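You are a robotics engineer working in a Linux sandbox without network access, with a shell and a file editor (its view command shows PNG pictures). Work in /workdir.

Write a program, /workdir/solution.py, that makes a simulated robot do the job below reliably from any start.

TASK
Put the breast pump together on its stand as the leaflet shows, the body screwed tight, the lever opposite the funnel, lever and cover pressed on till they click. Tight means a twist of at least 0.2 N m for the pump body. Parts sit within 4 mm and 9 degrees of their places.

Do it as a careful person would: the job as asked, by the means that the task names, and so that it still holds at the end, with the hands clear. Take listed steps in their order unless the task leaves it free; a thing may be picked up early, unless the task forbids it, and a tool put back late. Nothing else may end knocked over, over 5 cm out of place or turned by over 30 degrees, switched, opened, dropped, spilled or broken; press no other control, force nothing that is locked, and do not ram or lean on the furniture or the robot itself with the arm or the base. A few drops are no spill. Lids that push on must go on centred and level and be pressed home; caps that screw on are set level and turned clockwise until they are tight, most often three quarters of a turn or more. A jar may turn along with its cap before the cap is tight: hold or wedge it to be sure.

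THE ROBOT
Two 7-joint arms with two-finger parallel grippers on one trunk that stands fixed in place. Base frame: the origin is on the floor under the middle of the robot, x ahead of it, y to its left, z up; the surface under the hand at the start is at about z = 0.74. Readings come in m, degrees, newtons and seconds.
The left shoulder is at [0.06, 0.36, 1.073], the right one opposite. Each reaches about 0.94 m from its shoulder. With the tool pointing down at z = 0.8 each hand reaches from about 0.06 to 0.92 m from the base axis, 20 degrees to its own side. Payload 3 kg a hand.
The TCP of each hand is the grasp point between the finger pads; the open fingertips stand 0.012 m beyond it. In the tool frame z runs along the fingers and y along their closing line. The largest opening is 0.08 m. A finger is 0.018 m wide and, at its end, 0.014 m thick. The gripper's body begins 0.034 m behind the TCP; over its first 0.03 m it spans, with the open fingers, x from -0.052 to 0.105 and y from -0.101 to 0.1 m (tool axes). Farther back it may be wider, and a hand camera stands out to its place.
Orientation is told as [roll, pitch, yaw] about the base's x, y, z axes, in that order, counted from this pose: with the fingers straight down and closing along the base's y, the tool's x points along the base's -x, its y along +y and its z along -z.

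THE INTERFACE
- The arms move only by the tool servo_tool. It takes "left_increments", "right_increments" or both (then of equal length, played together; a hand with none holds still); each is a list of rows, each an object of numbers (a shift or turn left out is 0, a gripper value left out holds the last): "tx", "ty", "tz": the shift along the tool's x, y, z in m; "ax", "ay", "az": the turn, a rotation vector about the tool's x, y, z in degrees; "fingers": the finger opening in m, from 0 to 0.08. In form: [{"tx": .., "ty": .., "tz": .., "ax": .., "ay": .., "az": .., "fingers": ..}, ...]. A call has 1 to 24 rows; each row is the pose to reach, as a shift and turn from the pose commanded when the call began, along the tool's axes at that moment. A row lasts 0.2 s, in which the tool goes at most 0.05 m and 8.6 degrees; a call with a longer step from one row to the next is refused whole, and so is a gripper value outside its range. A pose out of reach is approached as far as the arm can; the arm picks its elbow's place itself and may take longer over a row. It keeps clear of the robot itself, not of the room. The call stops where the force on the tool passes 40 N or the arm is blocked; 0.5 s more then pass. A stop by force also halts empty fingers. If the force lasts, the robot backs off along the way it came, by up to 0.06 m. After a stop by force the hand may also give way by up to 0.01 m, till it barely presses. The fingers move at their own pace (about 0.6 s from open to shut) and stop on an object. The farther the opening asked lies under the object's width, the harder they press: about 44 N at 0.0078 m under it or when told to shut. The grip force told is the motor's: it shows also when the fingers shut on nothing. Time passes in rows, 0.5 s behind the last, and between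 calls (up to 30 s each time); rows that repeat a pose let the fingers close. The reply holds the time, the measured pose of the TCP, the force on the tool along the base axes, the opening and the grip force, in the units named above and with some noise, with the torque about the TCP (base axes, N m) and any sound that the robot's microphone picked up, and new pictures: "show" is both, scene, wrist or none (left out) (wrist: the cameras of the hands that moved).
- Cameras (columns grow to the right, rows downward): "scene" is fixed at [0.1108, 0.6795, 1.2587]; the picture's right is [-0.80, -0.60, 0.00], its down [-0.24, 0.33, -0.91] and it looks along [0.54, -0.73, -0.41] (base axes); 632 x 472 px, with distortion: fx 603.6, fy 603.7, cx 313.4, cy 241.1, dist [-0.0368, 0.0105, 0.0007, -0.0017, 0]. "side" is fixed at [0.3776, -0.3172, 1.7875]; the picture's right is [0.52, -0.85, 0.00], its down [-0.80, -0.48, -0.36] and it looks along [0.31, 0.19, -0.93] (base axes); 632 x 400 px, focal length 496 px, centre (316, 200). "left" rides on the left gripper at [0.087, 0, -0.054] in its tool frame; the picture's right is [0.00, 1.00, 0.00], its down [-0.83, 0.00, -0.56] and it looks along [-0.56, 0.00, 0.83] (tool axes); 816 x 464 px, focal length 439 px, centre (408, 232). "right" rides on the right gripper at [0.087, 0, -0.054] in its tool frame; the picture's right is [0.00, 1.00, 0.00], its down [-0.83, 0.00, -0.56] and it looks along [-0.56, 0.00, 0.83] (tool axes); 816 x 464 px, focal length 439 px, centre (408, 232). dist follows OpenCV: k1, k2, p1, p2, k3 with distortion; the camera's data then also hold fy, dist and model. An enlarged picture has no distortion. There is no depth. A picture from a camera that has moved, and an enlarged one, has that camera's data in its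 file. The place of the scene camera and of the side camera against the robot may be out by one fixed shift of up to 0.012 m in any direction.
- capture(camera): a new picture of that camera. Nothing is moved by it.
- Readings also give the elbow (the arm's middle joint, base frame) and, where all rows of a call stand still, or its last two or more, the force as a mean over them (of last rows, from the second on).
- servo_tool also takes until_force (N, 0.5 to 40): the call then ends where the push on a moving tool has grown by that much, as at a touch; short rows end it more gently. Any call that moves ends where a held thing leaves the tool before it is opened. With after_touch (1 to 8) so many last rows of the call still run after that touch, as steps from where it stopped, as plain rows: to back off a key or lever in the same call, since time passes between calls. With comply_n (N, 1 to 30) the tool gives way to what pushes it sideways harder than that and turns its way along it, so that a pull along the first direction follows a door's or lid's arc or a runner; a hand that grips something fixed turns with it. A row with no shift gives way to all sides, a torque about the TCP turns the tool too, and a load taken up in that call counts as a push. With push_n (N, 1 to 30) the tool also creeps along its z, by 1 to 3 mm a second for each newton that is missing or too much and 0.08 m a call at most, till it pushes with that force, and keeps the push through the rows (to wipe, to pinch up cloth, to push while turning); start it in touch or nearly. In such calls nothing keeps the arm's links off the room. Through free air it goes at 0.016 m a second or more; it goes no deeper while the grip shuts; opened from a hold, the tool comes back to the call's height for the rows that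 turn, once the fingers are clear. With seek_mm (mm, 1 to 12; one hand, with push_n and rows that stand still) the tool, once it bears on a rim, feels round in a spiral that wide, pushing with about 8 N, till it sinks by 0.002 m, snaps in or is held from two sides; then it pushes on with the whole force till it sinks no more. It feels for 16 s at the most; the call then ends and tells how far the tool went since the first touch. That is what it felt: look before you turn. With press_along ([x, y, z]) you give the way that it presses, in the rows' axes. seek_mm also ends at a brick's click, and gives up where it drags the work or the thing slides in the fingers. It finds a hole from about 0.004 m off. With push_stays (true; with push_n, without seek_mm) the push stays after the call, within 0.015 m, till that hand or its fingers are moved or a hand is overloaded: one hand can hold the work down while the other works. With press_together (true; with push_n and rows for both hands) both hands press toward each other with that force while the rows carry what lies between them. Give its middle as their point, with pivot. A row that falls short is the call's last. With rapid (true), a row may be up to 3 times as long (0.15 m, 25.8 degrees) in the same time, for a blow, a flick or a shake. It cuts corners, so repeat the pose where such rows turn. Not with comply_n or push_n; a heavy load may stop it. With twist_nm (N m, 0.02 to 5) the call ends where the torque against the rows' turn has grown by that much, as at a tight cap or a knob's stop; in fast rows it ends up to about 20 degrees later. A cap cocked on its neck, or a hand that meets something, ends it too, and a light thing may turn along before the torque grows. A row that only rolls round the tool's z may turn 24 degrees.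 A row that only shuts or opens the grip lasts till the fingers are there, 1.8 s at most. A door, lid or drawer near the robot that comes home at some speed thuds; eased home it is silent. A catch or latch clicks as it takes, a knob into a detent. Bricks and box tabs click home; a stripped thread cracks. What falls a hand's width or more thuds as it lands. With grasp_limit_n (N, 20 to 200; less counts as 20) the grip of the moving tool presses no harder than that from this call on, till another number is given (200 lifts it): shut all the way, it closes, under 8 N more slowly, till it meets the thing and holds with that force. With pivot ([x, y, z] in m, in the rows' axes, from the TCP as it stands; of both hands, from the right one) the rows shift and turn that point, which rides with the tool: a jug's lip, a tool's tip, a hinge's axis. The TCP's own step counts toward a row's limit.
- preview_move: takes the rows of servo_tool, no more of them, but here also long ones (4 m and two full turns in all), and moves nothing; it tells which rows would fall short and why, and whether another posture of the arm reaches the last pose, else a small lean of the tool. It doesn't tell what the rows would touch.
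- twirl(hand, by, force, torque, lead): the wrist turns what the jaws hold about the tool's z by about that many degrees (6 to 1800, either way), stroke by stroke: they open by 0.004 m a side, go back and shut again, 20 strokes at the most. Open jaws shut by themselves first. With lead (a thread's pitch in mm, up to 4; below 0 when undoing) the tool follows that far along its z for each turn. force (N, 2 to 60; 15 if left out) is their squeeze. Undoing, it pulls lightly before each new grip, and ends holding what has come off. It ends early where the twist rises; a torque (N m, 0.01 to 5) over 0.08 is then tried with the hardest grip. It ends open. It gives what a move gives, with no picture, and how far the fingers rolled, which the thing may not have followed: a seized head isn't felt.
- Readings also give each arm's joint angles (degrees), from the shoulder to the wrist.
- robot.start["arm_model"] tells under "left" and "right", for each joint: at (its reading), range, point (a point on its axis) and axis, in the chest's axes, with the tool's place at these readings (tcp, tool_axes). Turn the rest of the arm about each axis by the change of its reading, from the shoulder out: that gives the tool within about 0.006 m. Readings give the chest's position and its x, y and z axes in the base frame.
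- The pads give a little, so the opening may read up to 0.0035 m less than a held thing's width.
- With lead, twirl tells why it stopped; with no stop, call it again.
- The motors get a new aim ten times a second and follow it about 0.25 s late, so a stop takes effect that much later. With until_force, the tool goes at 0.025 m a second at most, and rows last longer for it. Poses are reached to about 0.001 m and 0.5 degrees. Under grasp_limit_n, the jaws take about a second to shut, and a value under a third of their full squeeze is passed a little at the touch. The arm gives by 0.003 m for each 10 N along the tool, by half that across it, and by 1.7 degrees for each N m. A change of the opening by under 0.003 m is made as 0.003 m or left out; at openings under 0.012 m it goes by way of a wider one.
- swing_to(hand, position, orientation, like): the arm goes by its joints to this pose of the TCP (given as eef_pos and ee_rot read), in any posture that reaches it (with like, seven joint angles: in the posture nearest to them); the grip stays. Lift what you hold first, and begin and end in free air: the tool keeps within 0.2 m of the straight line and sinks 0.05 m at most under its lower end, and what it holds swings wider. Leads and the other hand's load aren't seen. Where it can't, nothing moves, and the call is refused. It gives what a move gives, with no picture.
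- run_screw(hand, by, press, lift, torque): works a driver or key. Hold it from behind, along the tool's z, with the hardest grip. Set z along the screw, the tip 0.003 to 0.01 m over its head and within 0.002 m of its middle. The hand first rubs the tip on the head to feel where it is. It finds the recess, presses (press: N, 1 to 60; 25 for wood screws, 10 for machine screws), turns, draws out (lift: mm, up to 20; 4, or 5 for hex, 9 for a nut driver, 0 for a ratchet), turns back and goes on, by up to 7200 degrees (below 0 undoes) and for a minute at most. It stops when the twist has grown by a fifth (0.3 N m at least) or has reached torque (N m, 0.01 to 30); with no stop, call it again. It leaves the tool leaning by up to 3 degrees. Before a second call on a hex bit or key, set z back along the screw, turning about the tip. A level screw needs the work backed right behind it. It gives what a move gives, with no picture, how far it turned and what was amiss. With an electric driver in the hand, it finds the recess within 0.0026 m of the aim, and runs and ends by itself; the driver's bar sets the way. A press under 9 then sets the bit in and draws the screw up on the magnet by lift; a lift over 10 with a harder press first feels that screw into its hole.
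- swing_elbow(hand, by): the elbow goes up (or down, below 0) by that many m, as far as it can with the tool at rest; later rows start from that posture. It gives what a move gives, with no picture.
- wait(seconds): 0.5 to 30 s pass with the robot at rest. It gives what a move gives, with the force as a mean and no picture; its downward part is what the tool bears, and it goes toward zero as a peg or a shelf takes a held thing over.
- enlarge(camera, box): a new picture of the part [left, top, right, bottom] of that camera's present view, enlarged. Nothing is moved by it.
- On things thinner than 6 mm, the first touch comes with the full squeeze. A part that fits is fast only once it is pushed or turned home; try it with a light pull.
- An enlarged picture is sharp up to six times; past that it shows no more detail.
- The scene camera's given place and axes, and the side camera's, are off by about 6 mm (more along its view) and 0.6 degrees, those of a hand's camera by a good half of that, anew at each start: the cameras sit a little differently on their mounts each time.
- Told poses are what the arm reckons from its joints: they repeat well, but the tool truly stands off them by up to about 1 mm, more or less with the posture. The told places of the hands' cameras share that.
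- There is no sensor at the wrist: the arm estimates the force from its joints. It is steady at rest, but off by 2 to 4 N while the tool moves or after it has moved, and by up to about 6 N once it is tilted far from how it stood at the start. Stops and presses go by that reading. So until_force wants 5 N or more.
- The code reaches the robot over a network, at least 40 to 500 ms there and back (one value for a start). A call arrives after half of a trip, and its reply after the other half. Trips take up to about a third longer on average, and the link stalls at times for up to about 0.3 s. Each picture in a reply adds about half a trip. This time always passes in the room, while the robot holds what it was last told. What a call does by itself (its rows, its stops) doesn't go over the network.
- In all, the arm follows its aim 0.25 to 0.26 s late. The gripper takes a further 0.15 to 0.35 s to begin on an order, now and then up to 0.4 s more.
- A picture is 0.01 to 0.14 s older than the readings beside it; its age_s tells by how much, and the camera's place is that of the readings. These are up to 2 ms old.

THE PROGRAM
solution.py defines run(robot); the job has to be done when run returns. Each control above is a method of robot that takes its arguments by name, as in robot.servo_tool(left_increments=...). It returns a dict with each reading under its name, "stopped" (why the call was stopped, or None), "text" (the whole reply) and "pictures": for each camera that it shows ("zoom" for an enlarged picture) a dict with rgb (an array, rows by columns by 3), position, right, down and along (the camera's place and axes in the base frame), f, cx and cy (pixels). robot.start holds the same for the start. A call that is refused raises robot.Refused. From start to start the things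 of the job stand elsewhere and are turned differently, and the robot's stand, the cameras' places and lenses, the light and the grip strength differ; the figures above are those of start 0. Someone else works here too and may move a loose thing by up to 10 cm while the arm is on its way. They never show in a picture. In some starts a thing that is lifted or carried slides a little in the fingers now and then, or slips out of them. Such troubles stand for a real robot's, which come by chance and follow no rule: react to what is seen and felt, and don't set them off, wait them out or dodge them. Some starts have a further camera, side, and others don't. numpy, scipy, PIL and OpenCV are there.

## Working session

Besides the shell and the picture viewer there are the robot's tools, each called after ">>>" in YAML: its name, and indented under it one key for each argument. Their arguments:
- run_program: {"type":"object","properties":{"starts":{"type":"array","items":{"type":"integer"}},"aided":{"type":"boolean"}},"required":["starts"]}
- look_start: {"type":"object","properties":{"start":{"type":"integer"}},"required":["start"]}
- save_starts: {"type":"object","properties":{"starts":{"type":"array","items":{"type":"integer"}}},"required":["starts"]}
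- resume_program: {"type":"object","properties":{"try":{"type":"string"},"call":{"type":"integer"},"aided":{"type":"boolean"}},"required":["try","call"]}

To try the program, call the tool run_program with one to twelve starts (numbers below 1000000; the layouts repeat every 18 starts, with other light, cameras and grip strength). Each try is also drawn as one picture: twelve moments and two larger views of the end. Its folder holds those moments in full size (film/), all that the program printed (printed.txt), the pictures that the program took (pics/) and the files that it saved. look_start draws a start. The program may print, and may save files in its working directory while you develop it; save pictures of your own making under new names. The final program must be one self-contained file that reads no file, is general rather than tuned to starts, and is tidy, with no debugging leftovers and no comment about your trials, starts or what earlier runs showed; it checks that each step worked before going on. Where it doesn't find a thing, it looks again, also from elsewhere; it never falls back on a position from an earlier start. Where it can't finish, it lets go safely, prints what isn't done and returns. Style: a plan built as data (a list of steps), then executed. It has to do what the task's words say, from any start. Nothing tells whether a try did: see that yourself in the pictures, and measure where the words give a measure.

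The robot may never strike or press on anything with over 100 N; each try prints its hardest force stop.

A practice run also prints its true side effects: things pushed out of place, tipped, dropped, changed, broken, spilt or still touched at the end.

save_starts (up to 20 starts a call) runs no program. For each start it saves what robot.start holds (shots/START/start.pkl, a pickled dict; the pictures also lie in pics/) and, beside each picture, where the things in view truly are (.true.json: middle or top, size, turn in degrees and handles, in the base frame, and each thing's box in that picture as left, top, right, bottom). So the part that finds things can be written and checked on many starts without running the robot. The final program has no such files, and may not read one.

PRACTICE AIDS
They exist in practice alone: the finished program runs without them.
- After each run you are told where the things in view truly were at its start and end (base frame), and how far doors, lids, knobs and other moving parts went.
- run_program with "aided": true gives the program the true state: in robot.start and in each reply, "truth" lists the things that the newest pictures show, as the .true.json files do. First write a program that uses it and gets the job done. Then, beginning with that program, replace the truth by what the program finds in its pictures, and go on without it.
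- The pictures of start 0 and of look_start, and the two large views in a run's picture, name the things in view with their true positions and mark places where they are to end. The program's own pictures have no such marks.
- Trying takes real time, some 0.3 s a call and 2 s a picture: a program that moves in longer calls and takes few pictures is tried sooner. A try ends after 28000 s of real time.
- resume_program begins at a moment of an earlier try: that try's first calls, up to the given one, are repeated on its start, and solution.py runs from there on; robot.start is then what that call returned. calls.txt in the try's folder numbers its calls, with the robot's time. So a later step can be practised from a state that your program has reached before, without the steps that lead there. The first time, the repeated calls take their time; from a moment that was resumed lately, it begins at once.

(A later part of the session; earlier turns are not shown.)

```bash
cd /workdir && cat src/i_job.py src/z_plan.py
```

```text
# ------------------------------------------------------------------ putting the parts together

def above(height):
    return frame(height * MM * Z)


@dataclass
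class Seat:
    """Where a part belongs on another, in mm.

    The part travels `depth` once the two overlap, and is let go `short` of its place, the fingers opening to
    `release` at least. Fingertips that are `span` apart can press on its face at the height `top`. In its place
    it can lean by `play` degrees.
    """
    onto: str
    place: np.ndarray
    depth: float
    top: float
    span: float = 0
    short: float = 0
    release: float = 0
    thread: float = 0
    play: float = 3.2
    clicks: bool = False
    keyed: bool = False
    slanted: bool = False


SEATS = {
    "bottle": Seat("stand", above(12), 34, 94, span=20),
    "valve": Seat("bottle", above(82), 12, 24),
    "body": Seat("bottle", above(81), 25, 80, span=26, short=6, thread=7, play=5.5),
    "diaphragm": Seat("body", above(64), 16, 24, span=26),
    "stem": Seat("diaphragm", above(4.3), 20, 45.7),
    "lever": Seat("body", above(70), 43, 22.8, span=20, release=74, clicks=True, keyed=True),
    "funnel": Seat("body", PORT @ above(-18), 18, 59, span=40, play=6.5, slanted=True),
    "cushion": Seat("funnel", above(14), 45, 44, span=36, short=7, slanted=True),
    "cover": Seat("funnel", above(53), 6, 24, clicks=True, slanted=True),
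}
SAG = frame(np.array([1.3, 0, 19.1]) * MM) @ turn(Y, 5.5) @ above(-18)  # the funnel's play in the port
FLANKS = np.array([-95, 95])
PITCH, PORT_ASIDE = 3, 38
SIDE_RUN_UP = 0.135
LIGHT_PUSH, FIRM_PUSH, TIGHT = 6, 32, 0.45


def crowding(hand, postures, worker_joints):
    """The cost of the postures' nearness to the other arm."""
    return 6 * np.exp(-hand.arm.gaps(postures, hand.other.cloud(worker_joints)) / 0.012)


class Assembly(Handling):
    def __init__(self, robot):
        self.fitter, self.joined = None, []
        super().__init__(robot)

    def set_out(self, name):
        """Sets the stand where both hands can work on it."""
        if name not in self.things:
            raise Setback(f"the {name} isn't found")
        part = self.things[name]
        goal = self.free_spot(part)
        log("spot", goal[:3, 3], part.centre)
        if norm((goal - part.pose)[:3, 3]) > 5 * MM or part.pose[2, 2] < 0.99:
            hand, tool, joints = self.fetch(name, goal @ SPINS, self.hands)
            self.lay_down(hand, tool, joints)
            self.inspect(hand, part)
        if part.pose[2, 2] < 0.99:
            raise Setback(f"the {name} isn't upright")
        part.pose = frame(np.r_[part.centre[:2], TABLE])
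        self.pump.append(name)

    # -------------------------------------------------------------- measuring at the pump

    def column(self, but=None):
        """What stands upright in the stand, from the top down and put back at its known height; or else the stand."""
        for thing in self.built(1)[::-1]:
            rise = TABLE + SEATS["bottle"].place[2, 3] - self.things["bottle"].pose[2, 3]
            thing.pose = frame(rise * Z) @ thing.pose
        names = [name for name in self.pump[:0:-1] if name != but and not SEATS[name].slanted]
        return [self.things[name] for name in names or ["stand"]]

    def hanging(self, but=None):
        """The funnel with what is on it. It has play of its own."""
        return [self.things[name] for name in self.pump[:0:-1] if name != but and SEATS[name].slanted]

    def goal(self, name, out=0):
        return self.things[SEATS[name].onto].pose @ SEATS[name].place @ above(out)

    def home(self, name):
        """Where a part comes to rest once it is let go."""
        return self.goal(name) @ (SAG if name == "funnel" else above(SEATS[name].thread * (name not in self.pump)))

    def offset(self, name, place):
        """How far a part is above a place and beside it, in mm, and by how many degrees it is askew."""
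        pose = inv(place) @ self.things[name].pose
        askew = norm(difference(np.eye(4), pose)[1]) if SEATS[name].keyed else angle(pose[:3, 2], Z)
        return np.array([pose[2, 3] / MM, norm(pose[:2, 3]) / MM, askew])

    def within(self, name, out, beside, askew):
        return (np.abs(self.offset(name, self.home(name))) < (out, beside, askew)).all()

    def assume_home(self, name):
        part, home = self.things[name], self.home(name)
        part.pose = frame(home[:3, 3], (turn_onto(part.pose[:3, 2], home[:3, 2]) @ part.pose)[:3, :3])

    def locate_pump(self, views):
        """Fits the pump, as a whole, to the views. Returns its parts."""
        whole = self.hanging() + self.column()
        foot = whole[-1].pose
        spins = [turn(Z, spin, foot[:3, 3]) @ upright(foot) @ inv(foot)
                 for spin in (OUTWARD if len(whole) > 2 else [0])]
        found = refit(whole, IN_STAND, views, self.things.values(), nudges(4 * MM) + spins[:5], 0.66)
        if found < 0.42:
            found = refit(whole, IN_STAND, views, self.things.values(), nudges(10 * MM) + spins[5:], 0.55)
        _S["found"] = [found]  # dev
        if found < 0.33:
            log("lost", found, shot(views, whole, self))
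            raise Setback("the pump isn't where it was")
        return whole

    def glance(self, hand):
        """Finds the pump again from above, after the body has been turned."""
        if self.offset("body", self.goal("body"))[0] < 0:
            self.assume_home("body")
        column = self.column()
        views = self.close_views([hand], np.vstack([thing.points for thing in column]))
        was = column[0].pose  # dev
        self.locate_pump(views)
        log("glance", _S.get("found"), (column[0].pose - was)[:3, 3] * 1000, difference(was, column[0].pose)[1], self.offset("body", self.goal("body")), shot(views, column, self))

    def measure(self, hands, focus):
        """Fits the first hand's load and the pump to close views from the hands."""
        part, points = hands[0].load, np.vstack([thing.points for thing in self.column() + self.hanging()])
        views = self.close_views(hands, np.vstack([part.points, points[norm(points - focus) < 0.07]]))
        top, hold = self.column()[0], hands[0].hold  # dev
        was = top.pose  # dev
        self.check_load(hands[0], views)
        fit([([part], LOOSE), (self.locate_pump(views), IN_STAND)], views, self.things.values(), 2 * MM, rounds=2)
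        log("measure", _S["found"], "pump", (top.pose - was)[:3, 3] * 1000, difference(was, top.pose)[1], angle(self.column()[-1].pose[:3, 2], Z), "hold", (inv(hands[0].tool) @ part.pose - hold)[:3, 3] * 1000, shot(views, [part] + self.column() + self.hanging(), self))
        hands[0].take_on(part)

    def locate_on_pump(self, name, views):
        """Fits the pump, and then a part at its seat, to the views. Returns the support for the part."""
        part, others = self.things[name], self.things.values()
        self.assume_home(name)
        self.locate_pump(views)
        groups = [([part], ON_SEAT), (self.column(name), IN_STAND)]
        if hanging := self.hanging(name):
            funnel = hanging[-1].pose
            sags = [turn_onto(funnel[:3, 2], place[:3, 2], funnel[:3, 3])
                    for place in (self.home("funnel"), self.goal("funnel"))]
            found = refit(hanging, ON_SEAT, views, others, [np.eye(4)] + sags)
            _S["found"] += [found, self.offset("funnel", self.home("funnel"))]  # dev
            groups.append((hanging, ON_SEAT))
        self.assume_home(name)
        astray = nudges(2.5 * MM) + [above(out) for out in (4, -4, 9)]
        astray += [turn(Z, spin) for spin in ([] if part.shape.round else OUTWARD[1:])]
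        astray += [above(tilt / 2) @ turn(axis, tilt, part.shape.centre)
                   for tilt in (14, 28) for axis in (X, Y, -X, -Y)]
        home = part.pose
        found = refit([part], ON_SEAT, views, others, home @ np.array(astray) @ inv(part.pose), 0.66)
        if found < 0.5:
            tilts = [np.eye(4)] + [turn(spin[:3, 0], tilt) for tilt in (15, 35) for spin in SPINS[::8]]
            perched = [home @ above(out) @ tilt for tilt in tilts for out in np.arange(8, SEATS[name].depth + 9, 8)]
            found = refit([part], LOOSE, views, others, np.array([part.pose] + perched) @ inv(part.pose), 0.66)
        fit(groups, views, others, 2 * MM, rounds=2)
        return found

    def review(self, name, hand):
        """Measures how a part sits on the pump. While that looks odd, the other hand looks from further sides."""
        part, views = self.things[name], []
        self.assume_home(name)
        points = part.points
        shown = np.vstack([points, self.things[SEATS[name].onto].points])
        for _ in range(3):
            views = self.close_views(self.onlookers(hand, points, hand.joints[None], views), shown) + views[1:]
            found = self.locate_on_pump(name, views)
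            log("review", name, found, _S["found"], self.offset(name, self.home(name)), share_of(["table", "white"], part, views[0], colour_labels(views[0])), shot(views, [part] + self.column() + self.hanging(), self))
            if found > 0.5 and self.within(name, 4, 2.8, 6.5):
                break
        tru(self, name, SEATS[name].onto, "body", "bottle")  # dev
        pale = share_of(["table", "white"], part, views[0], colour_labels(views[0])) > 0.85
        if found < 0.3 or (pale and part.shape.colour != "white"):
            raise self.lost(part, "isn't on the pump")

    def onlookers(self, hand, points, postures, earlier_views=()):
        hand.busy = True
        return [hand] + [hand.other] * self.watch(hand.other, points, postures, earlier_views)

    # -------------------------------------------------------------- fitting a part

    def insert(self, name):
        """Puts a part in its place. One that isn't seen on the table may be at its seat already."""
        self.things.setdefault(name, Thing(SHAPES[name], self.home(name)))
        seat, hands = SEATS[name], [self.fitter] if SEATS[name].slanted else self.hands
        if self.holder() or not self.within(name, 14, 7, 20):
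            hand = self.put_in(name, hands)
        else:
            hand, tool, joints = self.pressing(name, hands)
            self.travel(hand, backed(tool, HOVER), joints, 0.08)
        for presses in range(4):
            self.review(name, hand)
            if self.is_home(name, presses):
                self.pump.append(name)
                self.clicks = 0
                return
            if self.within(name, *((14, 7, 20) if presses < 2 else (5, 5, 11))):
                self.press(name, hand, FIRM_PUSH if seat.clicks else LIGHT_PUSH + 2)
            else:
                hand = self.put_in(name, hands)
        raise Setback(f"the {name} doesn't sit right")

    def is_home(self, name, presses):
        seat = SEATS[name]
        if seat.clicks:
            return self.clicks or (presses > 1 and self.within(name, 1.2, 2.5, 7))
        return self.within(name, *((3.3, 4, 7.5) if presses > 1 else (3 if seat.thread else 2.3, 2.8, seat.play)))

    def put_in(self, name, hands):
        """Fetches a part, lines it up with its seat, puts it in and lets go. Returns the hand that did it."""
        part, seat = self.things[name], SEATS[name]
        if name in self.joined:
            raise Setback("the pump is out of its stand")
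        try:
            spins = SPINS[:1] if seat.keyed else SPINS
            hand, tool, joints = self.fetch(name, self.goal(name, seat.short) @ spins, hands)
        except Unreachable:
            if self.within(name, 25, 15, 45):
                del self.things[name]
            elif self.fitter and norm(part.centre - self.things["stand"].centre) < 0.16:
                self.make_room(part)
            raise
        axis = self.goal(name)[:3, 2]
        line = np.array([frame((out - seat.short) * MM * axis) @ tool for out in (seat.depth + 18, 0, seat.depth + 50)])
        postures = hand.arm.solve(line, joints)[0]
        self.travel(hand, line[2], postures[2])
        if seat.slanted:
            self.back_up(hand, postures)
            hands = [hand]
        else:
            hands = self.onlookers(hand, carry(self.goal(name, seat.depth / 2), part.shape.points), postures)
        hand.move(line[0])
        self.line_up(name, hands)

        def remaining():
            return self.offset(name, self.goal(name, seat.short))[0] * MM

        axis, unloaded, self.clicks = self.goal(name)[:3, 2], hand.force, 0
        hand.slide(frame(-remaining() * axis) @ hand.aim, 2.5 * MM, until_force=15)
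        if not self.clicks:
            force, beyond = (FIRM_PUSH, 8 * MM) if seat.clicks else (LIGHT_PUSH, 3 * MM)
            self.push(hand, -axis, force, unloaded, remaining() + beyond)
        log("pushed", self.clicks, self.offset(name, self.goal(name, seat.short)))
        if not self.clicks:
            hand.slide(hand.tool, 3 * MM)
            self.measure(hands, part.centre)
            log("seen", self.offset(name, self.goal(name, seat.short)))
            if remaining() > 6 * MM:
                hand.slide(frame((seat.depth + 10) * MM * axis) @ hand.aim, 5 * MM)
                raise Setback(f"the {name} caught on its way in")
        hand.let_go(opening=seat.release * MM)
        if seat.slanted:
            self.unbrace(hand.other)
        return hand

    def line_up(self, name, hands):
        """Brings the held part before its seat, till the pictures show it in line."""
        part, hand, out = self.things[name], hands[0], SEATS[name].depth + 7
        for lap in range(5):
            self.measure(hands, self.goal(name, out)[:3, 3])
            goal = self.goal(name, out)
            if not SEATS[name].keyed:
                goal = frame(goal[:3, 3], (turn_onto(part.pose[:3, 2], goal[:3, 2]) @ part.pose)[:3, :3])
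            log("line up", difference(part.pose, goal)[0] * 1000, difference(part.pose, goal)[1])
            settled = lap and close_to(part.pose, goal, 1.5, 2)
            if not close_to(part.pose, goal, 30, 15):
                break
            hand.move(goal @ inv(part.pose) @ hand.aim, 6 * MM)
            if settled:
                return
        raise Setback(f"the {name} can't be lined up")

    def pressing(self, name, hands):
        """The hand, pose and posture before it that best put the fingertips just over a part."""
        seat, part = SEATS[name], self.things[name]
        proud = carry(inv(self.home(name)), part.points)[:, 2].max() / MM
        tools = self.home(name) @ SPINS @ grip_pose(max(proud, seat.top) + 4, 0, 0, 12)
        choices = []
        for hand in hands:
            joints, costs = self.appraise(hand, tools, seat.span * MM, np.zeros(len(tools)), self.cloud(part), 0)
            choices += zip(costs + np.abs(joints - hand.joints).max(1) / 100, itertools.repeat(hand), tools, joints)
        cost, *best = cheapest(choices)
        if not np.isfinite(cost):
            raise Setback(f"the {name} can't be reached")
        return best

    def press(self, name, hand, force):
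        """Presses a part home with the fingertips."""
        seat, (hand, tool, joints) = SEATS[name], self.pressing(name, [hand])
        self.travel(hand, backed(tool, 0.04), joints, seat.span * MM)
        if seat.slanted:
            self.back_up(hand, hand.arm.solve(tool[None], joints)[0])
        unloaded = hand.force
        hand.slide(tool, 5 * MM, until_force=15)
        self.push(hand, tool[:3, 2], force, unloaded, 0.022)
        hand.draw_back(HOVER)
        if seat.slanted:
            self.unbrace(hand.other)

    # -------------------------------------------------------------- holding the bottle and turning the body

    def side_holds(self, hand, bearings, cloud):
        """Poses that hold the bottle from the side, pointing along the bearings; their postures and costs."""
        waist = frame(spot(self.things["bottle"].pose, 60 * MM * Z))
        tools = np.array([waist @ grip_pose(0, around, -63, 8) for around in bearings])
        joints, costs = self.appraise(hand, tools, 0.07, np.zeros(len(tools)), cloud, 5 * MM, SIDE_RUN_UP)
        return tools, hand.arm.solve(tools, joints)[0], costs

    def brace(self, hand, bearings, worker_joints):
        bearings, asides = np.array([(around + aside, aside) for around in bearings for aside in range(-18, 19, 6)]).T
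        tools, joints, costs = self.side_holds(hand, bearings, self.cloud(*self.built()))
        costs += (asides / 15) ** 2 + crowding(hand, joints, worker_joints)
        starts, postures = zip(*(hand.arm.behind(tool, near, SIDE_RUN_UP) for tool, near in zip(tools, joints)))
        best = self.first_clear(hand, postures, costs)
        if best is None:
            raise Setback("there is no room to hold the bottle")
        log("brace", hand.name, bearings[best], asides[best], costs[best], hand.arm.gaps(joints[[best]], hand.other.cloud(worker_joints)) * 1000, costs.min())
        hand.other.busy = True
        self.travel(hand, starts[best], postures[best], 0.07)
        self.close_on(hand, tools[best], 0.053, SHAPES["bottle"])
        hand.busy = True

    def back_up(self, hand, postures):
        """Has the other hand hold the bottle, with a finger behind it, while this one works on the port."""
        self.brace(hand.other, self.port_bearing() + FLANKS, postures)

    def unbrace(self, hand):
        hand.let_go(SIDE_RUN_UP, 0.071)

    def make_room(self, part):
        """Slides the pump away from a part that lies under it."""
        self.travel(self.fitter, self.rest(self.fitter))
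        self.back_up(self.fitter, self.fitter.joints)
        holder, cloud = self.fitter.other, self.cloud(*self.built())
        points, obstacles = np.vstack([thing.points for thing in self.built()]), cKDTree(cloud)
        shifts = np.array([frame(0.06 * spin[:3, 0]) for spin in SPINS[::2]])
        costs = [-100 * norm((carry(shift, points) - part.centre)[:, :2]).min()
                 if obstacles.query(carry(shift, points))[0].min() > 6 * MM else np.inf for shift in shifts]
        costs = self.appraise(holder, shifts @ holder.aim, 0.07, costs, cloud, 5 * MM, SIDE_RUN_UP)[1]
        cost, shift = cheapest(zip(costs, shifts))
        log("shift", cost, shift[:3, 3])
        if np.isfinite(cost):
            holder.move(shift @ holder.aim, 5 * MM)
            for thing in self.built():
                thing.pose = shift @ thing.pose
        self.unbrace(holder)

    def grip_ring(self, hand, way, arounds=(0, 180)):
        """Takes the body from above, so that the wrist has the most room to turn that way: 1 is clockwise."""
        body = self.things["body"]
        if hand.load:
            hand.let_go(0.05)
        grasps = np.array([grip_pose(66, around, 0, 3.5) for around in arounds])
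        joints, costs = hand.arm.solve(backed(body.pose @ grasps, 0.05))
        reached = np.isfinite(costs) & (hand.arm.roll_room(joints, -way) > 4)
        k = np.argmax(np.where(reached, hand.arm.roll_room(joints, way), -1))
        self.travel(hand, backed(body.pose @ grasps[k], 0.05), joints[k], 0.064)
        self.glance(hand)
        self.close_on(hand, upright(body.pose @ above(66)) @ above(-66) @ grasps[k], 0.05, body.shape)
        hand.take_on(body)

    def stroke(self, hand, degrees, lead=0, lean=0, step=12):
        """Rolls the hand clockwise. It sinks by `lean` mm at once, and by `lead` mm for each turn."""
        rolls = np.linspace(0, degrees, int(abs(degrees) / step) + 2)
        return hand.servo([above(-lean - lead * roll / 360) @ hand.aim @ turn(Z, roll) for roll in rolls])

    def turn_body(self, hand, degrees, **sinking):
        way = np.sign(degrees)
        while degrees * way > 3:
            if not hand.load or hand.arm.roll_room(hand.joints, way) < min(abs(degrees), 100):
                self.grip_ring(hand, way)
            part = way * np.clip(hand.arm.roll_room(hand.joints, way), 3, abs(degrees))
            self.stroke(hand, part, **sinking)
            log("stroke", part, hand.force, hand.torque, hand.joints)
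            degrees -= part

    def port_bearing(self):
        return bearing(self.things["body"].pose[:3, 0])

    def screwing(self):
        """The hand that best holds the bottle while the other turns the body, and the bearing that it points along."""
        centre, choices = frame(self.things["body"].pose[:3, 3]), []
        for holder in self.hands:
            holding, costs = self.side_holds(holder, AROUND, self.cloud(*self.built()))[1:]
            starts = np.array([centre @ grip_pose(66, around + PORT_ASIDE + 180, 0, 3.5) for around in AROUND])
            joints, awkward = holder.other.arm.solve(starts)
            costs += awkward + np.maximum(70 - holder.other.arm.roll_room(joints, 1), 0) / 10
            choices += [(costs[k] + crowding(holder, holding[[k]], joints[k])[0], holder, around)
                        for k, around in enumerate(AROUND)]
        return cheapest(choices)[1:]

    def screw(self, name):
        """Runs the body down its thread, then holds the bottle and twists, till it has proved tight twice in a row.

        The bottle may turn along while it isn't held, and the grippers leave each other little room while it is.
        """
        holder, around = self.screwing()
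        hand, firm = holder.other, 0
        least = max(self.offset(name, self.goal(name))[0] + 0.5, 1) * 360 / PITCH
        log("screw", 0, holder.name, around, least)
        for _ in range(12):
            self.travel(holder, self.rest(holder))
            self.turn_body(hand, least + (self.port_bearing() - least - around - PORT_ASIDE) % 360, lead=PITCH, lean=2)
            self.grip_ring(hand, 1, [180])
            self.brace(holder, [around], hand.joints)
            firm, least = firm + 1 if self.tighten(hand, holder) else 0, 120
            self.unbrace(holder)
            hand.let_go(0.05)
            if firm == 2:
                break
        self.review(name, hand)
        if firm < 2 or not self.within(name, 2.5, 3.5, 5):
            raise Setback(f"the {name} hasn't gone down its thread")
        self.joined = list(self.pump)

    def tighten(self, hand, holder):
        """Turns on in short strokes. Tells whether the arms, at rest, bore a firm twist after two of them."""
        unloaded, firm = hand.torque - holder.torque, 0
        for _ in range(8):
            if self.stroke(hand, 7.5, PITCH, step=4) or holder.width < holder.girth - 8 * MM:
                break
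            firm += (hand.torque - holder.torque - unloaded)[2] / 2 > TIGHT
            log("tighten", firm, 0, (hand.torque - holder.torque - unloaded)[2] / 2, hand.torque[2], holder.torque[2], hand.force, holder.width * 1000)
            tru(self, "body", "bottle")  # dev
            if firm == 2:
                return True
        return False

    def port_work(self, hand, around, cloud):
        """What it costs a hand to work on the port if that points along a bearing, and the postures for it."""
        port = frame(self.things["body"].pose[:3, 3]) @ turn(Z, around) @ PORT
        tools = port @ SPINS[::6] @ grip_pose(50, 0, 0, 0)
        costs = self.appraise(hand, tools, 0.07, np.zeros(len(tools)), cloud, 0)[1]
        joints = hand.arm.solve(tools)[0]
        overhang = max(0.1 - self.inland(spot(port, 0.1 * Z))[0], 0)
        return np.sort(costs)[1] + 25 * overhang, np.vstack([joints, hand.arm.solve(backed(tools, 0.1), joints)[0]])

    def face(self, name):
        """Turns the pump in its stand so that one hand can work on the port while the other holds the bottle."""
        body, choices, staying = self.things[name], [], (*FIXTURES, "cushion", "cover")
        cloud = self.cloud(*(thing for part, thing in self.things.items() if part not in staying))
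        for hand in self.hands:
            holding, costs = self.side_holds(hand.other, AROUND, cloud)[1:]
            far = sum(not np.isfinite(self.taking(hand, part, grasps_of(part).seating)[1].min())
                      for part, seat in SEATS.items() if seat.slanted and part in self.things)
            for k, side in itertools.product(np.flatnonzero(np.isfinite(costs)), FLANKS):
                cost, postures = self.port_work(hand, AROUND[k] + side, cloud)
                strayed = min(max(self.port_work(hand, AROUND[k] + side + stray, cloud)[0] for stray in (-20, 20)), 6)
                cost += costs[k] + strayed / 3 + 3 * far + crowding(hand.other, holding[[k]], postures)[0]
                choices.append((cost, hand, AROUND[k] + side))
                _S.setdefault("face", []).append((cost, hand.name, wrap(AROUND[k] + side), side, costs[k], strayed, far))  # dev
        if not np.isfinite(cheapest(choices)[0]):
            raise Setback("there is no room to work on the port")
        self.fitter, around = cheapest(choices)[1:]
        log("face", cheapest(choices)[0], self.fitter.name, around, self.port_bearing())
        hand = min(self.hands, key=lambda hand: norm(hand.tool[:3, 3] - body.centre))
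        self.travel(hand.other, self.rest(hand.other))
        self.turn_body(hand, wrap(self.port_bearing() - around))
        if hand.load:
            hand.let_go()
            self.glance(hand)

    def straighten(self, name):
        """Presses on the pump from above if the work on the port has left it leaning in its stand."""
        if angle(self.things["bottle"].pose[:3, 2], Z) > 1.8:
            hand = self.pressing("lever", self.hands)[0]
            self.press("lever", hand, LIGHT_PUSH + 6)
            self.review(name, hand)

    # -------------------------------------------------------------- after a setback, and at the end

    def step_back(self):
        """Lets go of the pump and draws both hands back. A part that is carried stays in its hand."""
        for hand in sorted(self.hands, key=lambda hand: hand.load is not None):
            hand.slide(hand.tool, 5 * MM)
            if hand.girth and (hand.load is None or hand.load in self.built()):
                hand.let_go(0.12, min(hand.width + 0.018, 0.08))
            else:
                hand.draw_back(0.06)

    def get_ready(self, setbacks):
        """After a setback, finds everything anew; but a part that is still in the hand first gets another try."""
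        for hand in self.hands:
            hand.busy = False
        if setbacks:
            self.step_back()
        if not self.things or (setbacks and not (self.holder() and setbacks % 2)):
            if self.holder():
                self.put_aside(self.holder())
            self.survey()

    def clear_away(self):
        if self.holder():
            self.put_aside(self.holder())
        for hand in self.hands:
            self.travel(hand, self.rest(hand))


PLAN = [
    (Assembly.set_out, "stand"),
    (Assembly.insert, "bottle"),
    (Assembly.insert, "valve"),
    (Assembly.insert, "body"),
    (Assembly.screw, "body"),
    (Assembly.face, "body"),
    (Assembly.insert, "diaphragm"),
    (Assembly.insert, "stem"),
    (Assembly.insert, "lever"),
    (Assembly.insert, "funnel"),
    (Assembly.insert, "cushion"),
    (Assembly.insert, "cover"),
    (Assembly.straighten, "cover"),
]
ATTEMPTS = 8


def carry_out(job, plan):
    """Works through the plan, going back to any part that has come off again. Returns the steps left undone."""
    done, setbacks, attempts = 0, 0, [0] * len(plan)
    done = _S["done"]  # dev
    while done < len(plan) and attempts[done] < ATTEMPTS:
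        attempts[done] += 1
        try:
            job.get_ready(setbacks)
            done = next((k for k in range(done) if plan[k][1] not in job.pump), done)
            action, name = plan[done]
            _S["done"] = done  # dev
            log("STEP", action.__name__, name, setbacks)
            action(job, name)
            done, setbacks = done + 1, 0
        except Setback as setback:
            log("SETBACK", setback)
            print(f"Setback: {setback}")
            setbacks += 1
    return plan[done:]


def run(robot):
    job = Assembly(robot)
    undone = carry_out(job, PLAN)
    with suppress(Setback):
        if undone:
            job.step_back()
        job.clear_away()
    if undone:
        print("Not done:", ", ".join(f"{action.__name__} {name}" for action, name in undone))
    else:
        print("The pump is put together.")
```

```bash
cd /workdir && cat src/g_scene.py src/h_fetch.py
```

```text
# ------------------------------------------------------------------ the bench: what is where, and ways through it

REST = (0.40, 0.44, 1.13)
# Places to look from, for the left hand: x, y, pitch and yaw. The right hand mirrors them.
LOOKOUTS = [(0.38, 0.2, 8, 0), (0.6, 0.2, 10, 70), (0.72, 0.3, 0, 5), (0.68, 0.5, 5, -30), (0.52, 0.52, 8, -90),
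            (0.6, 0.24, 12, -125)]
MORE_LOOKOUTS = [(0.4, 0.25, 10, -75), (0.3, 0.18, 20, -15), (0.33, 0.42, 10, 20), (0.42, 0.4, 5, 95),
                 (0.72, 0.42, 0, 45), (0.72, 0.5, 0, -75)]
OUTWARD = sorted(range(-168, 181, 12), key=abs)
# What is sought, how, and the least merit of a match. What is still missing at the end may have fallen over.
SEARCHES = [(["leaflet"], resting_poses, 1.05), (["block", "post", "stand"], resting_poses, 1.05),
            (list(SHAPES), resting_poses, 1.3), (list(SHAPES), tumbled_poses, 1.0)]


class Bench:
    def __init__(self, robot):
        self.robot, self.clicks = robot, 0
        self.things, self.pump, self.table_top, self.alarms = {}, [], None, []
        self.hands = left, right = [Hand(self.call, name, robot.start) for name in ("left", "right")]
        left.other, right.other = right, left

    def call(self, control, **arguments):
        try:
            reply = getattr(self.robot, control)(**arguments)
        except self.robot.Refused as refusal:
            raise Refusal(f"{control} was refused: {refusal}") from refusal
        if "out of reach" in reply["text"] and not reply["stopped"]:
            reply["stopped"] = "out of reach"
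        for hand in self.hands if "left_eef_pos" in reply else ():
            hand.read(reply)
            if reply["stopped"]:
                hand.aim = hand.tool
        self.clicks += any(sound in reply["text"].partition("heard")[2] for sound in ("snap", "click"))
        if "left the tool" in (reply["stopped"] or ""):
            self.call("wait", seconds=1)
        for hand in self.hands:
            if hand.load and hand.width < 0.25 * hand.girth:
                raise self.lost(hand.load, "has slipped out of the fingers")
        return reply

    def lost(self, part, how):
        """Forgets where a part is, and returns the setback."""
        name = next(name for name, thing in self.things.items() if thing is part)
        if name not in self.pump:
            del self.things[name]
        for hand in self.hands:
            if hand.load is part:
                hand.forget()
                hand.girth = min(hand.girth, hand.width)
        return Setback(f"the {name} {how}")

    def cloud(self, *without):
        """Points on all that stands on the table."""
        skipped = list(without) + [hand.load for hand in self.hands]
        return np.vstack([np.zeros((1, 3))] + [thing.points for thing in self.things.values() if thing not in skipped])

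    def inland(self, points):
        """How far points are from the table's edge."""
        cells = (np.atleast_2d(points)[:, :2] - CORNER) / CELL
        return ndimage.map_coordinates(self.table_top, cells.T[::-1], order=0)

    def built(self, first=0):
        return [self.things[name] for name in self.pump[first:]]

    # -------------------------------------------------------------- moving

    def clearances(self, hand, path, obstacles):
        """For each posture, the room round the arm, its gripper and its load."""
        hull = hand.hull()
        points = np.concatenate([hand.arm.spheres(path), carry(hand.arm.tools(path), hull)], axis=1)
        room = np.minimum(obstacles.query(points, distance_upper_bound=0.13)[0], points[..., 2] - TABLE)
        return np.minimum((room - np.r_[Arm.RADII, np.zeros(len(hull))]).min(1), 0.06)

    def waypoints(self, hand, ends):
        """The two postures, some near each of them, and the hand's rest."""
        arm, tools = hand.arm, hand.arm.tools(ends)
        shifted = [arm.solve(poses, ends)[0] for distance in (0.06, 0.13, 0.2, 0.28)
                   for poses in (frame(distance * Z) @ tools, backed(tools, distance))]
        bent = [np.clip(ends + bend * np.eye(7)[k], arm.low, arm.high) for k in (0, 1, 3, 4, 5) for bend in (-15, 15)]
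        return np.vstack([ends, *shifted, *bent, arm.solve(self.rest(hand)[None])[0]])

    def way(self, hand, joints):
        """The corners of a short and clear path to a posture, or None. A leg is checked once it looks best."""
        obstacles = cKDTree(np.vstack([thinned(self.cloud(), 8 * MM), hand.other.cloud()]))
        stops = self.waypoints(hand, np.array([hand.joints, joints]))
        at_ends = self.clearances(hand, stops[:2], obstacles).min()
        needed = min(0.035, at_ends - 0.2 * abs(at_ends) - 3 * MM)
        costs, checked = 20 + norm(stops - stops[:, None]), set()
        while True:
            route, following = [0], dijkstra(costs, indices=1, return_predecessors=True)[1]
            while following[route[-1]] >= 0:
                route.append(following[route[-1]])
            legs = {tuple(sorted(leg)) for leg in zip(route, route[1:])} - checked
            if not legs:
                return stops[route[1:]] if route[1:] else None
            checked |= legs
            for a, b in legs:
                room = self.clearances(hand, between(stops[a], stops[b], 3), obstacles)
                costs[[a, b], [b, a]] += 300 * np.maximum(0.045 - room, 0).sum() if room.min() >= needed else np.inf

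    def first_clear(self, hand, postures, costs):
        """The index of the cheapest posture to which there is a clear way, or None."""
        good = [k for k in np.argsort(costs)[:10] if costs[k] < costs.min() + 5]
        return next((k for k in good if self.way(hand, postures[k]) is not None), None)

    def travel(self, hand, goal, joints=None, opening=None):
        """Takes a hand to a pose, clear of everything. The other hand makes way if it has to and may."""
        (joints,), (awkward,) = hand.arm.solve(goal[None], joints)
        if not np.isfinite(awkward):
            raise Setback(f"a place is out of the {hand.name} arm's reach")
        crowded = self.clearances(hand, joints[None], cKDTree(hand.other.cloud()))[0] < 0.055
        path = self.way(hand, joints)
        if (crowded or path is None) and not hand.other.busy:
            was_busy, hand.busy = hand.busy, True
            self.travel(hand.other, self.rest(hand.other))
            hand.busy, path = was_busy, self.way(hand, joints)
        if path is None:
            raise Setback(f"no clear way for the {hand.name} arm")
        for stop in path:
            hand.go(stop)
        hand.move(goal, opening=opening)

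    def rest(self, hand):
        return tool_pose(np.multiply(REST, (1, hand.side, 1)))

    def appraise(self, hand, tools, openings, costs, cloud, least=2.5 * MM, run_up=0.045):
        """Adds to each pose's cost what it takes to come at it along the tool's z. Also gives the postures before."""
        joints, costs = np.zeros((len(tools), 7)), np.array(costs, float)
        openings, obstacles = np.broadcast_to(openings, len(tools)), cKDTree(cloud)
        apart = norm(cloud - tools[:, :3, 3].mean(0))
        near = np.vstack([cloud[apart < 0.08], thinned(cloud[(apart >= 0.08) & (apart < 0.235 + run_up)], 7 * MM)])

        def charge(live, room, floor, scale):
            costs[live] += np.where(room > floor, np.exp((floor - np.maximum(room, floor)) / scale), np.inf)

        for mishap in hand.mishaps:
            costs += 5 * (np.abs((tools - mishap)[:, :3] * (1, 1, 1, 25)).max((1, 2)) < 0.5)
        live = np.isfinite(costs)
        for room, floor, scale in zip(table_room(tools[live], openings[live]), (2 * MM, 7 * MM), (2 * MM, 8 * MM)):
            charge(live, room, floor, scale)
        live = np.isfinite(costs)
        there, awkward = hand.arm.solve(tools[live])
        joints[live], before = hand.arm.solve(backed(tools[live], HOVER), there)
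        costs[live] += (awkward + before) / 2
        spheres = hand.arm.spheres(there)
        room = np.min([obstacles.query(spheres, distance_upper_bound=0.12)[0], spheres[..., 2] - TABLE,
                       norm(spheres - hand.other.arm.points[0]) - Arm.RADII[0] - 0.04], axis=0)
        charge(live, (room - Arm.RADII).min(1), 5 * MM, 0.01)
        for back in np.arange(0, run_up, 0.022):
            live = np.isfinite(costs)
            tips, palm = finger_room(backed(tools[live], back), openings[live], near)
            charge(live, tips, least, 2 * max(least, 0) + MM)
            charge(live, palm, least + 3 * MM, 8 * MM)
        return joints, costs

    # -------------------------------------------------------------- looking

    def tour(self, lookouts):
        views = []
        for x, y, pitch, yaw in lookouts:
            for hand in self.hands:
                lookout = tool_pose((x, y * hand.side, 1.15), (0, pitch, yaw * hand.side))
                if np.isfinite(hand.arm.solve(lookout[None])[1][0]):
                    self.travel(hand, lookout, opening=0.08)
                    views.append(hand.look())
        return views

    def survey(self):
        """Finds everything anew. The first survey also settles how the cameras sit on the hands."""
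        first, views = not self.things, self.tour(LOOKOUTS)
        anchors = [(pad, hand.zoom(pad.points)) for hand in self.hands
                   for pad in fingers(hand.tool, hand.width, PAD)] if first else []
        if not self.recognise(views, anchors):
            self.recognise(views + self.tour(MORE_LOOKOUTS), anchors)

    def recognise(self, views, anchors):
        cameras, before = [hand.camera for hand in self.hands] if anchors else [], self.things
        if anchors:
            fit([], [view for _, view in anchors], reach=10 * MM, cameras=cameras, anchors=anchors, rounds=4)
            for view in views:
                view.play = slack(2, 2, 0.3, 0.3)
        overview, found = Overview(views), {}
        unmoved = {name: thing for name, thing in before.items() if not overview.misses(thing)}
        for names, guesses, least in SEARCHES:
            missing = [name for name in names if name not in found]
            found |= find(missing, guesses, least, overview, list(found.values()))
            if self.pump and names[-1] == "stand":
                self.follow_stand(found.get("stand"), views)
                found |= {name: before[name] for name in self.pump if overview.misses(before[name]) < 2}
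            if anchors and missing and len(found) > 2:
                for view in views:
                    view.play = POSTURE
                fit([([thing], resting_slack(thing)) for thing in found.values()], views, reach=8 * MM, spacing=2,
                    cameras=cameras, anchors=anchors)
        fallen = [name in found and norm(found[name].centre - before[name].centre) > 0.03 for name in self.pump]
        del self.pump[(fallen + [True]).index(True):]
        self.things = {name: thing for name, thing in (unmoved | found).items()
                       if thing.points[:, 2].min() < TABLE + 0.04}
        self.things |= {name: before[name] for name in self.pump}
        self.table_top = ndimage.distance_transform_edt(overview.top) * CELL
        log("survey", {n: (t.centre * 1000).round().tolist() + [round(angle(t.pose[:3, 2], Z))] for n, t in found.items()}, [difference(np.eye(4), h.camera.mount) for h in self.hands])
        return len(self.things) == len(SHAPES)

    def follow_stand(self, seen, views):
        """Finds what is built again, where the stand has been seen."""
        stand, *column = self.built()
        stand.pose = frame(np.r_[(seen or stand).centre[:2], TABLE])
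        if column:
            foot = column[0].pose
            shift = frame((stand.centre - foot[:3, 3]) * (1, 1, 0)) @ upright(foot) @ inv(foot)
            spins = [turn(Z, spin, stand.centre) @ shift for spin in OUTWARD]
            refit(column, IN_STAND, views, [stand], spins if "body" in self.pump else spins[:1], enough=1)

    def close_views(self, hands, points):
        return [hand.zoom(points, 10 * MM, POSTURE if k else FIXED) for k, hand in enumerate(hands)]

    def inspect(self, hand, part):
        """Takes a close look at a part and at what is round it. Tells whether it lies as expected."""
        view, expected = hand.look(), part.pose
        labels = colour_labels(view)
        for thing in self.things.values():
            cleared = any(norm(thing.centre - place) < 5 * MM for place in self.alarms)
            if thing is not part and not cleared and vanished(thing, view, labels):
                self.alarms.append(thing.centre)
                log("changed", shot([view], list(self.things.values()), self))
                raise self.lost(thing, "has been moved")
        view, foot = hand.zoom(part.points), frame(np.r_[part.centre[:2], TABLE])
        other_rests = [foot @ turn(Z, spin) @ rest @ inv(part.pose) for rest in part.shape.rests
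                       for spin in ([0] if part.shape.round and abs(rest[2, 2]) > 0.999 else AROUND[::2])]
        found = refit([part], resting_slack(part), [view], self.things.values(), nudges(4 * MM))
        if found < 0.5:
            found = refit([part], LYING, [view], self.things.values(), nudges(10 * MM) + other_rests)
        log("inspect", found, part.centre * 1000, shot([view], [part], self))
        if found < 0.38:
            raise self.lost(part, "isn't where it was")
        return close_to(expected, part.pose, 8, 15)

    def watch(self, hand, points, worker_joints, earlier_views):
        """Brings a free hand's camera to where it sees some points past the other arm. Tells if it could."""
        target, worker = points.mean(0), hand.other
        tools = np.array([frame(target) @ turn(Z, around) @ turn(Y, 90 + slope) @ turn(Z, 90) @ frame(-distance * Z)
                          @ inv(hand.eye) for around in AROUND for slope in (15, 25, 35) for distance in (0.3, 0.37)])
        joints, costs = hand.arm.solve(tools)
        live = np.flatnonzero(np.isfinite(costs))
        room = self.clearances(hand, joints[live], cKDTree(np.vstack([self.cloud(), worker.cloud(worker_joints)])))
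        costs[live[room < 0.05]] = np.inf
        working = worker.arm.tools(worker_joints[:1])[0]
        for k in np.flatnonzero(np.isfinite(costs)):
            eye = (tools[k] @ hand.eye)[:3, 3]
            hidden = np.any([thing.hides(points[::25], eye) for thing in gripper(working, worker.width)], axis=0)
            costs[k] += 5 * hidden.mean() + 2 * (unit(eye - target) @ unit((working @ worker.eye)[:3, 3] - target)) ** 2
            costs[k] += 10 * sum(angle(eye - target, view.pose[:3, 3] - target) < 30 for view in earlier_views)
            costs[k] += np.abs(joints[k] - hand.joints).max() / 200
        best = self.first_clear(hand, joints, costs)
        log("watch", hand.name, costs.min(), best is not None and (costs[best], tools[best][:3, 3], tool_angles(tools[best])))
        if best is not None and not close_to(hand.tool, tools[best], 25, 4):
            self.travel(hand, tools[best], joints[best], 0.08)
        return best is not None


# ------------------------------------------------------------------ getting a part into the right hand

ROUNDABOUT = 12


def runs(costs):
    """For each grasp, the least cost among those that differ from it only by the turn round the band."""
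    return np.repeat(costs.reshape(-1, len(SPINS)).min(1), len(SPINS))


def cheapest(choices):
    return min(choices, key=lambda choice: choice[0], default=[np.inf])


class Handling(Bench):
    def holder(self):
        return next((hand for hand in self.hands if hand.load), None)

    def taking(self, hand, name, wanted=0, pose=None):
        """What it costs, for each grasp with a finite cost in `wanted`, to take a part from its own pose or another."""
        part, grasps = self.things[name], grasps_of(name)
        tools = (part.pose if pose is None else pose) @ grasps.poses
        slant, roll = angle(tools[:, :3, 2], -Z), np.abs(90 - angle(tools[:, :3, 1], Z))
        costs = np.where((slant < 62) & (roll < 40), (slant / 35) ** 2 + (roll / 20) ** 2, np.inf)
        costs += grasps.costs + 6 * hand.unseen(part.shape, grasps.poses) ** 2
        costs += np.where(np.isfinite(wanted), 0, np.inf)
        return self.appraise(hand, tools, opened(grasps.widths), costs, self.cloud(part))

    def setting(self, hand, name, goals):
        """What it costs, for each grasp, to set a part in its place. Several goals differ only by their spin."""
        grasps, cloud = grasps_of(name), self.cloud(self.things[name])
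        costs = self.appraise(hand, goals[0] @ grasps.poses, eased(grasps.widths), grasps.seating, cloud, 0)[1]
        return (runs(costs) if len(goals) > 1 else costs) + grasps.costs

    def unhandiness(self, name, setting, pose):
        """What it costs to take a part from a pose straight to its place, up to the cost of a roundabout way."""
        direct = [(self.taking(hand, name, costs, pose)[1] + costs).min() for hand, costs in setting.items()]
        return min(ROUNDABOUT, *direct)

    def bringing(self, hand, goals, costs=0):
        """The least cost of putting the load at one of the goals, the tool's pose there and the posture before it."""
        tools, costs = goals @ inv(hand.hold), costs + np.zeros(len(goals))
        joints, costs = self.appraise(hand, tools, eased(hand.girth), costs, self.cloud(), -3 * MM)
        return cheapest(zip(costs + np.abs(joints - hand.joints).max(1) / 300, tools, joints))

    def fetch(self, name, goals, hands):
        """Gets a part into a hand that can then set it at a goal. Returns that hand, its pose and posture."""
        grasps = grasps_of(name)
        for _ in range(8):
            setting = {hand: self.setting(hand, name, goals) if hand in hands else grasps.costs + np.inf
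                       for hand in self.hands}
            if not np.isfinite(list(setting.values())).any():
                raise Setback(f"the {name}'s place can't be reached")
            hand = self.holder() or self.pick(name, setting)
            if hand:
                held = hand.hold @ grasps.poses[np.isfinite(setting[hand])]
                cost, tool, joints = self.bringing(hand, goals)
                if np.isfinite(cost) and ((norm(held[:, :3, 3]) < 0.015) & (angle(held[:, :3, 2], Z) < 25)).any():
                    return hand, tool, joints
                if not self.hand_over(hand, name, setting[hand.other]):
                    self.put_aside(hand, partial(self.unhandiness, name, setting))
        raise Setback(f"no good hold on the {name} was found")

    def pick(self, name, setting):
        """Picks a part up: to set it in its place, else to pass it on, else to lay it somewhere handier."""
        part, grasps, choices = self.things[name], grasps_of(name), []
        for hand in self.hands:
            joints, costs = self.taking(hand, name, setting[hand])
            k = np.argmin(costs + setting[hand])
            choices.append((costs[k] + setting[hand][k], hand, k, joints[k]))
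        for hand in self.hands if cheapest(choices)[0] > ROUNDABOUT else ():
            joints, costs = self.taking(hand, name)
            order = np.argsort(costs)[:np.isfinite(costs).sum()]
            choices += [(20 + costs[k], hand, k, joints[k]) for k in order[:1]]
            for k in order[grasps.poses[order, 2, 2] > -0.6][:120]:
                taken = self.alongside(name, grasps.poses[k], grasps.widths[k], setting[hand.other]).min()
                choices.append((4 + costs[k] + taken, hand, k, joints[k]))
        cost, hand, k, joints = cheapest(choices)
        log("fetch", name, hand.name, cost, grasps.widths[k], grasps.poses[k][:3, 3] * 1000, grasps.poses[k][:3, 2], [s.min() for s in setting.values()])
        if not np.isfinite(cost):
            raise Unreachable(f"the {name} can't be reached")
        self.travel(hand, backed(part.pose @ grasps.poses[k], HOVER), joints, opened(grasps.widths[k]))
        if not self.inspect(hand, part):
            return None
        self.close_on(hand, part.pose @ grasps.poses[k], grasps.widths[k], part.shape)
        hand.take_on(part)
        up = Z if part.points[:, 2].min() < TABLE + 0.08 else part.pose[:3, 2]
        hand.move(frame(0.012 * up) @ hand.aim, 6 * MM)
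        hand.move(hand.arm.toward(hand.aim, hand.joints, 0.05 * up)[0], 0.02)
        self.check_load(hand, self.close_views([hand], part.points))
        return hand

    def close_on(self, hand, tool, width, shape):
        hand.mishaps.append(tool)
        hand.move(backed(tool, 0.04), opening=opened(width))
        stopped = hand.slide(tool, 5 * MM, until_force=14)
        if stopped and not close_to(hand.tool, tool, 3, 3):
            raise Setback(f"the {hand.name} hand met something on its way to a part")
        hand.grip(width, shape)
        log("grip", hand.width * 1000, width * 1000, difference(tool, hand.tool)[0] * 1000, hand.squeeze)
        if not (0.3 if shape.soft else 0.6) * width - 2 * MM < hand.width < width + 9 * MM:
            hand.open(opened(width))
            raise Setback(f"the {hand.name} hand didn't get hold of a part")
        hand.mishaps.pop()

    def check_load(self, hand, views):
        """Measures how the load sits in the fingers."""
        part, tool = hand.load, hand.tool
        slips = [np.eye(4)] + [turn(tool[:3, 1], tilt, tool[:3, 3]) for tilt in (-12, 12, -25, 25, -45, 45)]
        slips += [frame(sign * 6 * MM * tool[:3, k]) for k in (0, 2) for sign in (-1, 1)]
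        slips += [turn(tool[:3, k], tilt, tool[:3, 3]) for k in (0, 2) for tilt in (-15, 15)]
        found = refit([part], LOOSE, views, self.things.values(), slips)
        log("in hand", found, difference(hand.hold, inv(hand.tool) @ part.pose)[0] * 1000, difference(hand.hold, inv(hand.tool) @ part.pose)[1], shot(views, [part], self))
        if found < 0.33:
            raise Setback("the part in the hand can't be made out")
        hand.take_on(part)

    def alongside(self, name, held, width, costs):
        """Adds to the grasps' costs how near they bring the gripper to one that holds the part already."""
        grasps, costs = grasps_of(name), np.where(costs < costs.min() + 3, costs, np.inf)
        holder = thinned(np.vstack([thing.points for thing in gripper(held, width)]), 7 * MM)
        for back in (0, 0.03):
            live = np.isfinite(costs)
            room = finger_room(backed(grasps.poses[live], back), opened(grasps.widths[live]), holder).min(0)
            costs[live] += np.where(room > 6 * MM, 6 * np.exp(-np.abs(room) / 0.008), np.inf)
        return costs

    def meeting(self, giver, grasp):
        """Where the giver holds its load out so that the other hand can take it by the grasp."""
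        taker, held = giver.other, inv(giver.hold)
        across = unit(held[:3, 2] - grasp[:3, 2])
        shared = unit(np.cross(across, np.cross(held[:3, 2] + grasp[:3, 2] + 0.01 * held[:3, 0], across)))
        local = inv(frame(giver.load.shape.centre, np.c_[np.cross(across, shared), across, shared]))
        level = frame(rotation=np.c_[giver.side * X, -giver.side * Y, -Z])
        turns = np.array([turn(Z, yaw) @ turn(X, roll) @ turn(Y, pitch) @ level @ local
                          for yaw, roll, pitch in box((-30, 0, 30), (-25, 0, 25), (-50, -25, 0, 20))])
        obstacles = cKDTree(self.cloud())
        places = [place for place in box((0.44, 0.53, 0.62), (-0.18, -0.09, 0, 0.09, 0.18), (0.9, 0.97, 1.08))
                  if obstacles.query(place)[0] > 0.11]
        poses = np.concatenate([frame(place) @ turns for place in places])
        tools = poses @ held, poses @ grasp
        (giving, one), (taking, two) = giver.arm.solve(tools[0]), taker.arm.solve(tools[1])
        costs = one + two + taker.arm.solve(backed(tools[1], HOVER), taking)[1] / 4 + 8 * poses[:, 2, 3]
        for k in np.argsort(costs)[:min(600, np.isfinite(costs).sum())]:
            if (giver.arm.gaps(giving[[k]], taker.cloud(taking[k])) > 0.04
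                    and self.clearances(giver, giving[[k]], obstacles) > 0.045
                    and self.clearances(taker, taking[[k]], obstacles) > 0.045):
                log("meeting", costs[k], poses[k][:3, 3], giving[k], taking[k])
                return tools[0][k], giving[k], taking[k]
        return None

    def hand_over(self, giver, name, setting):
        """Passes the load to the other hand, if that can then set it in its place. Tells whether it did."""
        taker, part, grasps = giver.other, giver.load, grasps_of(name)
        costs = self.alongside(name, inv(giver.hold), giver.girth, setting)
        cost, grasp, width = cheapest(zip(costs, grasps.poses, grasps.widths))
        log("hand over", cost, grasp[:3, 0])
        meeting = np.isfinite(cost) and self.meeting(giver, grasp)
        if not meeting:
            return False
        tool, giving, taking = meeting
        self.travel(giver, tool, giving)
        giver.busy = True
        self.travel(taker, backed(part.pose @ grasp, HOVER), taking, opened(width))
        self.check_load(giver, self.close_views([giver, taker], part.points))
        self.close_on(taker, part.pose @ grasp, width, part.shape)
        giver.open(opened(giver.girth))
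        taker.take_on(part)
        giver.draw_back(HOVER)
        self.check_load(taker, self.close_views([taker, giver], part.points))
        return True

    def free_spot(self, part):
        """A place on the table that both arms reach well, with room round it."""
        spots = np.vstack([part.centre[:2], np.mgrid[0.38:0.76:0.01, -0.26:0.27:0.01].reshape(2, -1).T])
        free, inland = cKDTree(self.cloud(part)[:, :2]).query(spots)[0], self.inland(spots)
        reach = np.max([norm(spots - hand.arm.points[0, :2]) for hand in self.hands], axis=0)
        merit = (np.minimum(free, 0.15) + 0.3 * np.minimum(inland, 0.15) - 1.5 * norm(spots - (0.55, 0)) ** 2
                 - 3 * np.maximum(reach - 0.73, 0) - (np.minimum(free, inland) < part.shape.radius + 0.015))
        merit[0] += 0.025
        return frame(np.r_[spots[np.argmax(merit)], TABLE])

    def lay_down(self, hand, tool, joints):
        """Lowers the load till the table bears it, and lets go."""
        part = hand.load
        self.travel(hand, frame(0.07 * Z) @ tool, joints)
        unloaded = hand.force
        hand.move(frame(0.025 * Z) @ tool, 0.015)
        hand.slide(tool, 4 * MM, until_force=14)
        self.push(hand, -Z, 5, unloaded, hand.tool[2, 3] - tool[2, 3] + 3 * MM)
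        hand.let_go()
        part.pose = frame((TABLE - part.points[:, 2].min()) * Z) @ part.pose

    def put_aside(self, hand, unhandiness=lambda pose: 0):
        """Lays the load on a free spot: upright if it can, else in another rest, else as it hangs."""
        shape, place, goals, costs = hand.load.shape, self.free_spot(hand.load), [], []
        hanging = frame(rotation=FINGERS_DOWN) @ hand.hold
        hanging = frame(-np.r_[spot(hanging, shape.centre)[:2], carry(hanging, shape.points)[:, 2].min()]) @ hanging
        for rest, spin in itertools.product(shape.rests + [hanging], SPINS[::4]):
            rolls = SPINS if shape.round and rest is not hanging and abs(rest[2, 2]) < 0.999 else SPINS[:1]
            cost = 12 + ROUNDABOUT if rest is hanging else 3 * (rest[2, 2] < 0.999) + unhandiness(place @ spin @ rest)
            goals, costs = goals + list(place @ spin @ rest @ rolls), costs + [cost] * len(rolls)
        slant = angle((goals @ inv(hand.hold))[:, :3, 2], -Z)
        costs = costs + np.where(slant < 65, (slant / 35) ** 2, np.inf)
        cost, tool, joints = self.bringing(hand, goals, costs)
        log("aside", cost, place[:3, 3])
        if not np.isfinite(cost):
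            raise Setback("there is no room to put a part down")
        self.lay_down(hand, tool, joints)

    def push(self, hand, direction, force, unloaded, farthest):
        """Leans along a direction till the arm bears that force or something clicks."""
        start, clicks = hand.tool[:3, 3], self.clicks
        for _ in range(25):
            missing, gone = force - (unloaded - hand.force) @ direction, (hand.tool[:3, 3] - start) @ direction
            log("push", force - missing, gone * 1000, "give", (hand.aim - hand.tool)[:3, 3] @ direction * 1000, hand.force - unloaded, hand.width * 1000)
            if missing < 2 or gone > farthest or self.clicks > clicks:
                break
            goal = frame(min(0.33 * missing, 3) * MM * direction) @ hand.aim
            if hand.servo(straight(hand.aim, goal, MM) + [goal] * 2):
                break
```

```bash
cd /workdir && cat dev/rg.sh; grep -n "STEP\|SETBACK" runs/054_start164/log.txt | cut -c1-150
```

```text
#!/bin/bash
# rg.sh try from to [width]
awk -v a=$2 -v b=$3 '/^#/{n=substr($1,2)+0} n>=a&&n<=b' /workdir/runs/$1/log.txt | grep -v ' find (' | cut -c1-${4:-170}
6:#40 57s STEP set_out stand 0
8:#40 57s STEP insert bottle 0
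27:#70 134s STEP insert valve 0
48:#102 180s STEP insert body 0
74:#149 264s STEP screw body 0
116:#294 567s STEP face body 0
122:#307 602s STEP insert diaphragm 0
126:#316 620s SETBACK the left hand didn't get hold of a part
132:#358 685s STEP insert diaphragm 1
153:#393 767s STEP insert stem 0
174:#424 817s STEP insert lever 0
182:#439 853s SETBACK the lever has slipped out of the fingers
188:#481 922s STEP insert lever 1
214:#533 1060s STEP insert funnel 0
217:#538 1070s SETBACK the funnel isn't where it was
223:#580 1137s STEP insert funnel 1
254:#644 1292s STEP insert cushion 0
277:#682 1375s STEP insert cover 0
299:#722 1454s STEP straighten cover 0
```

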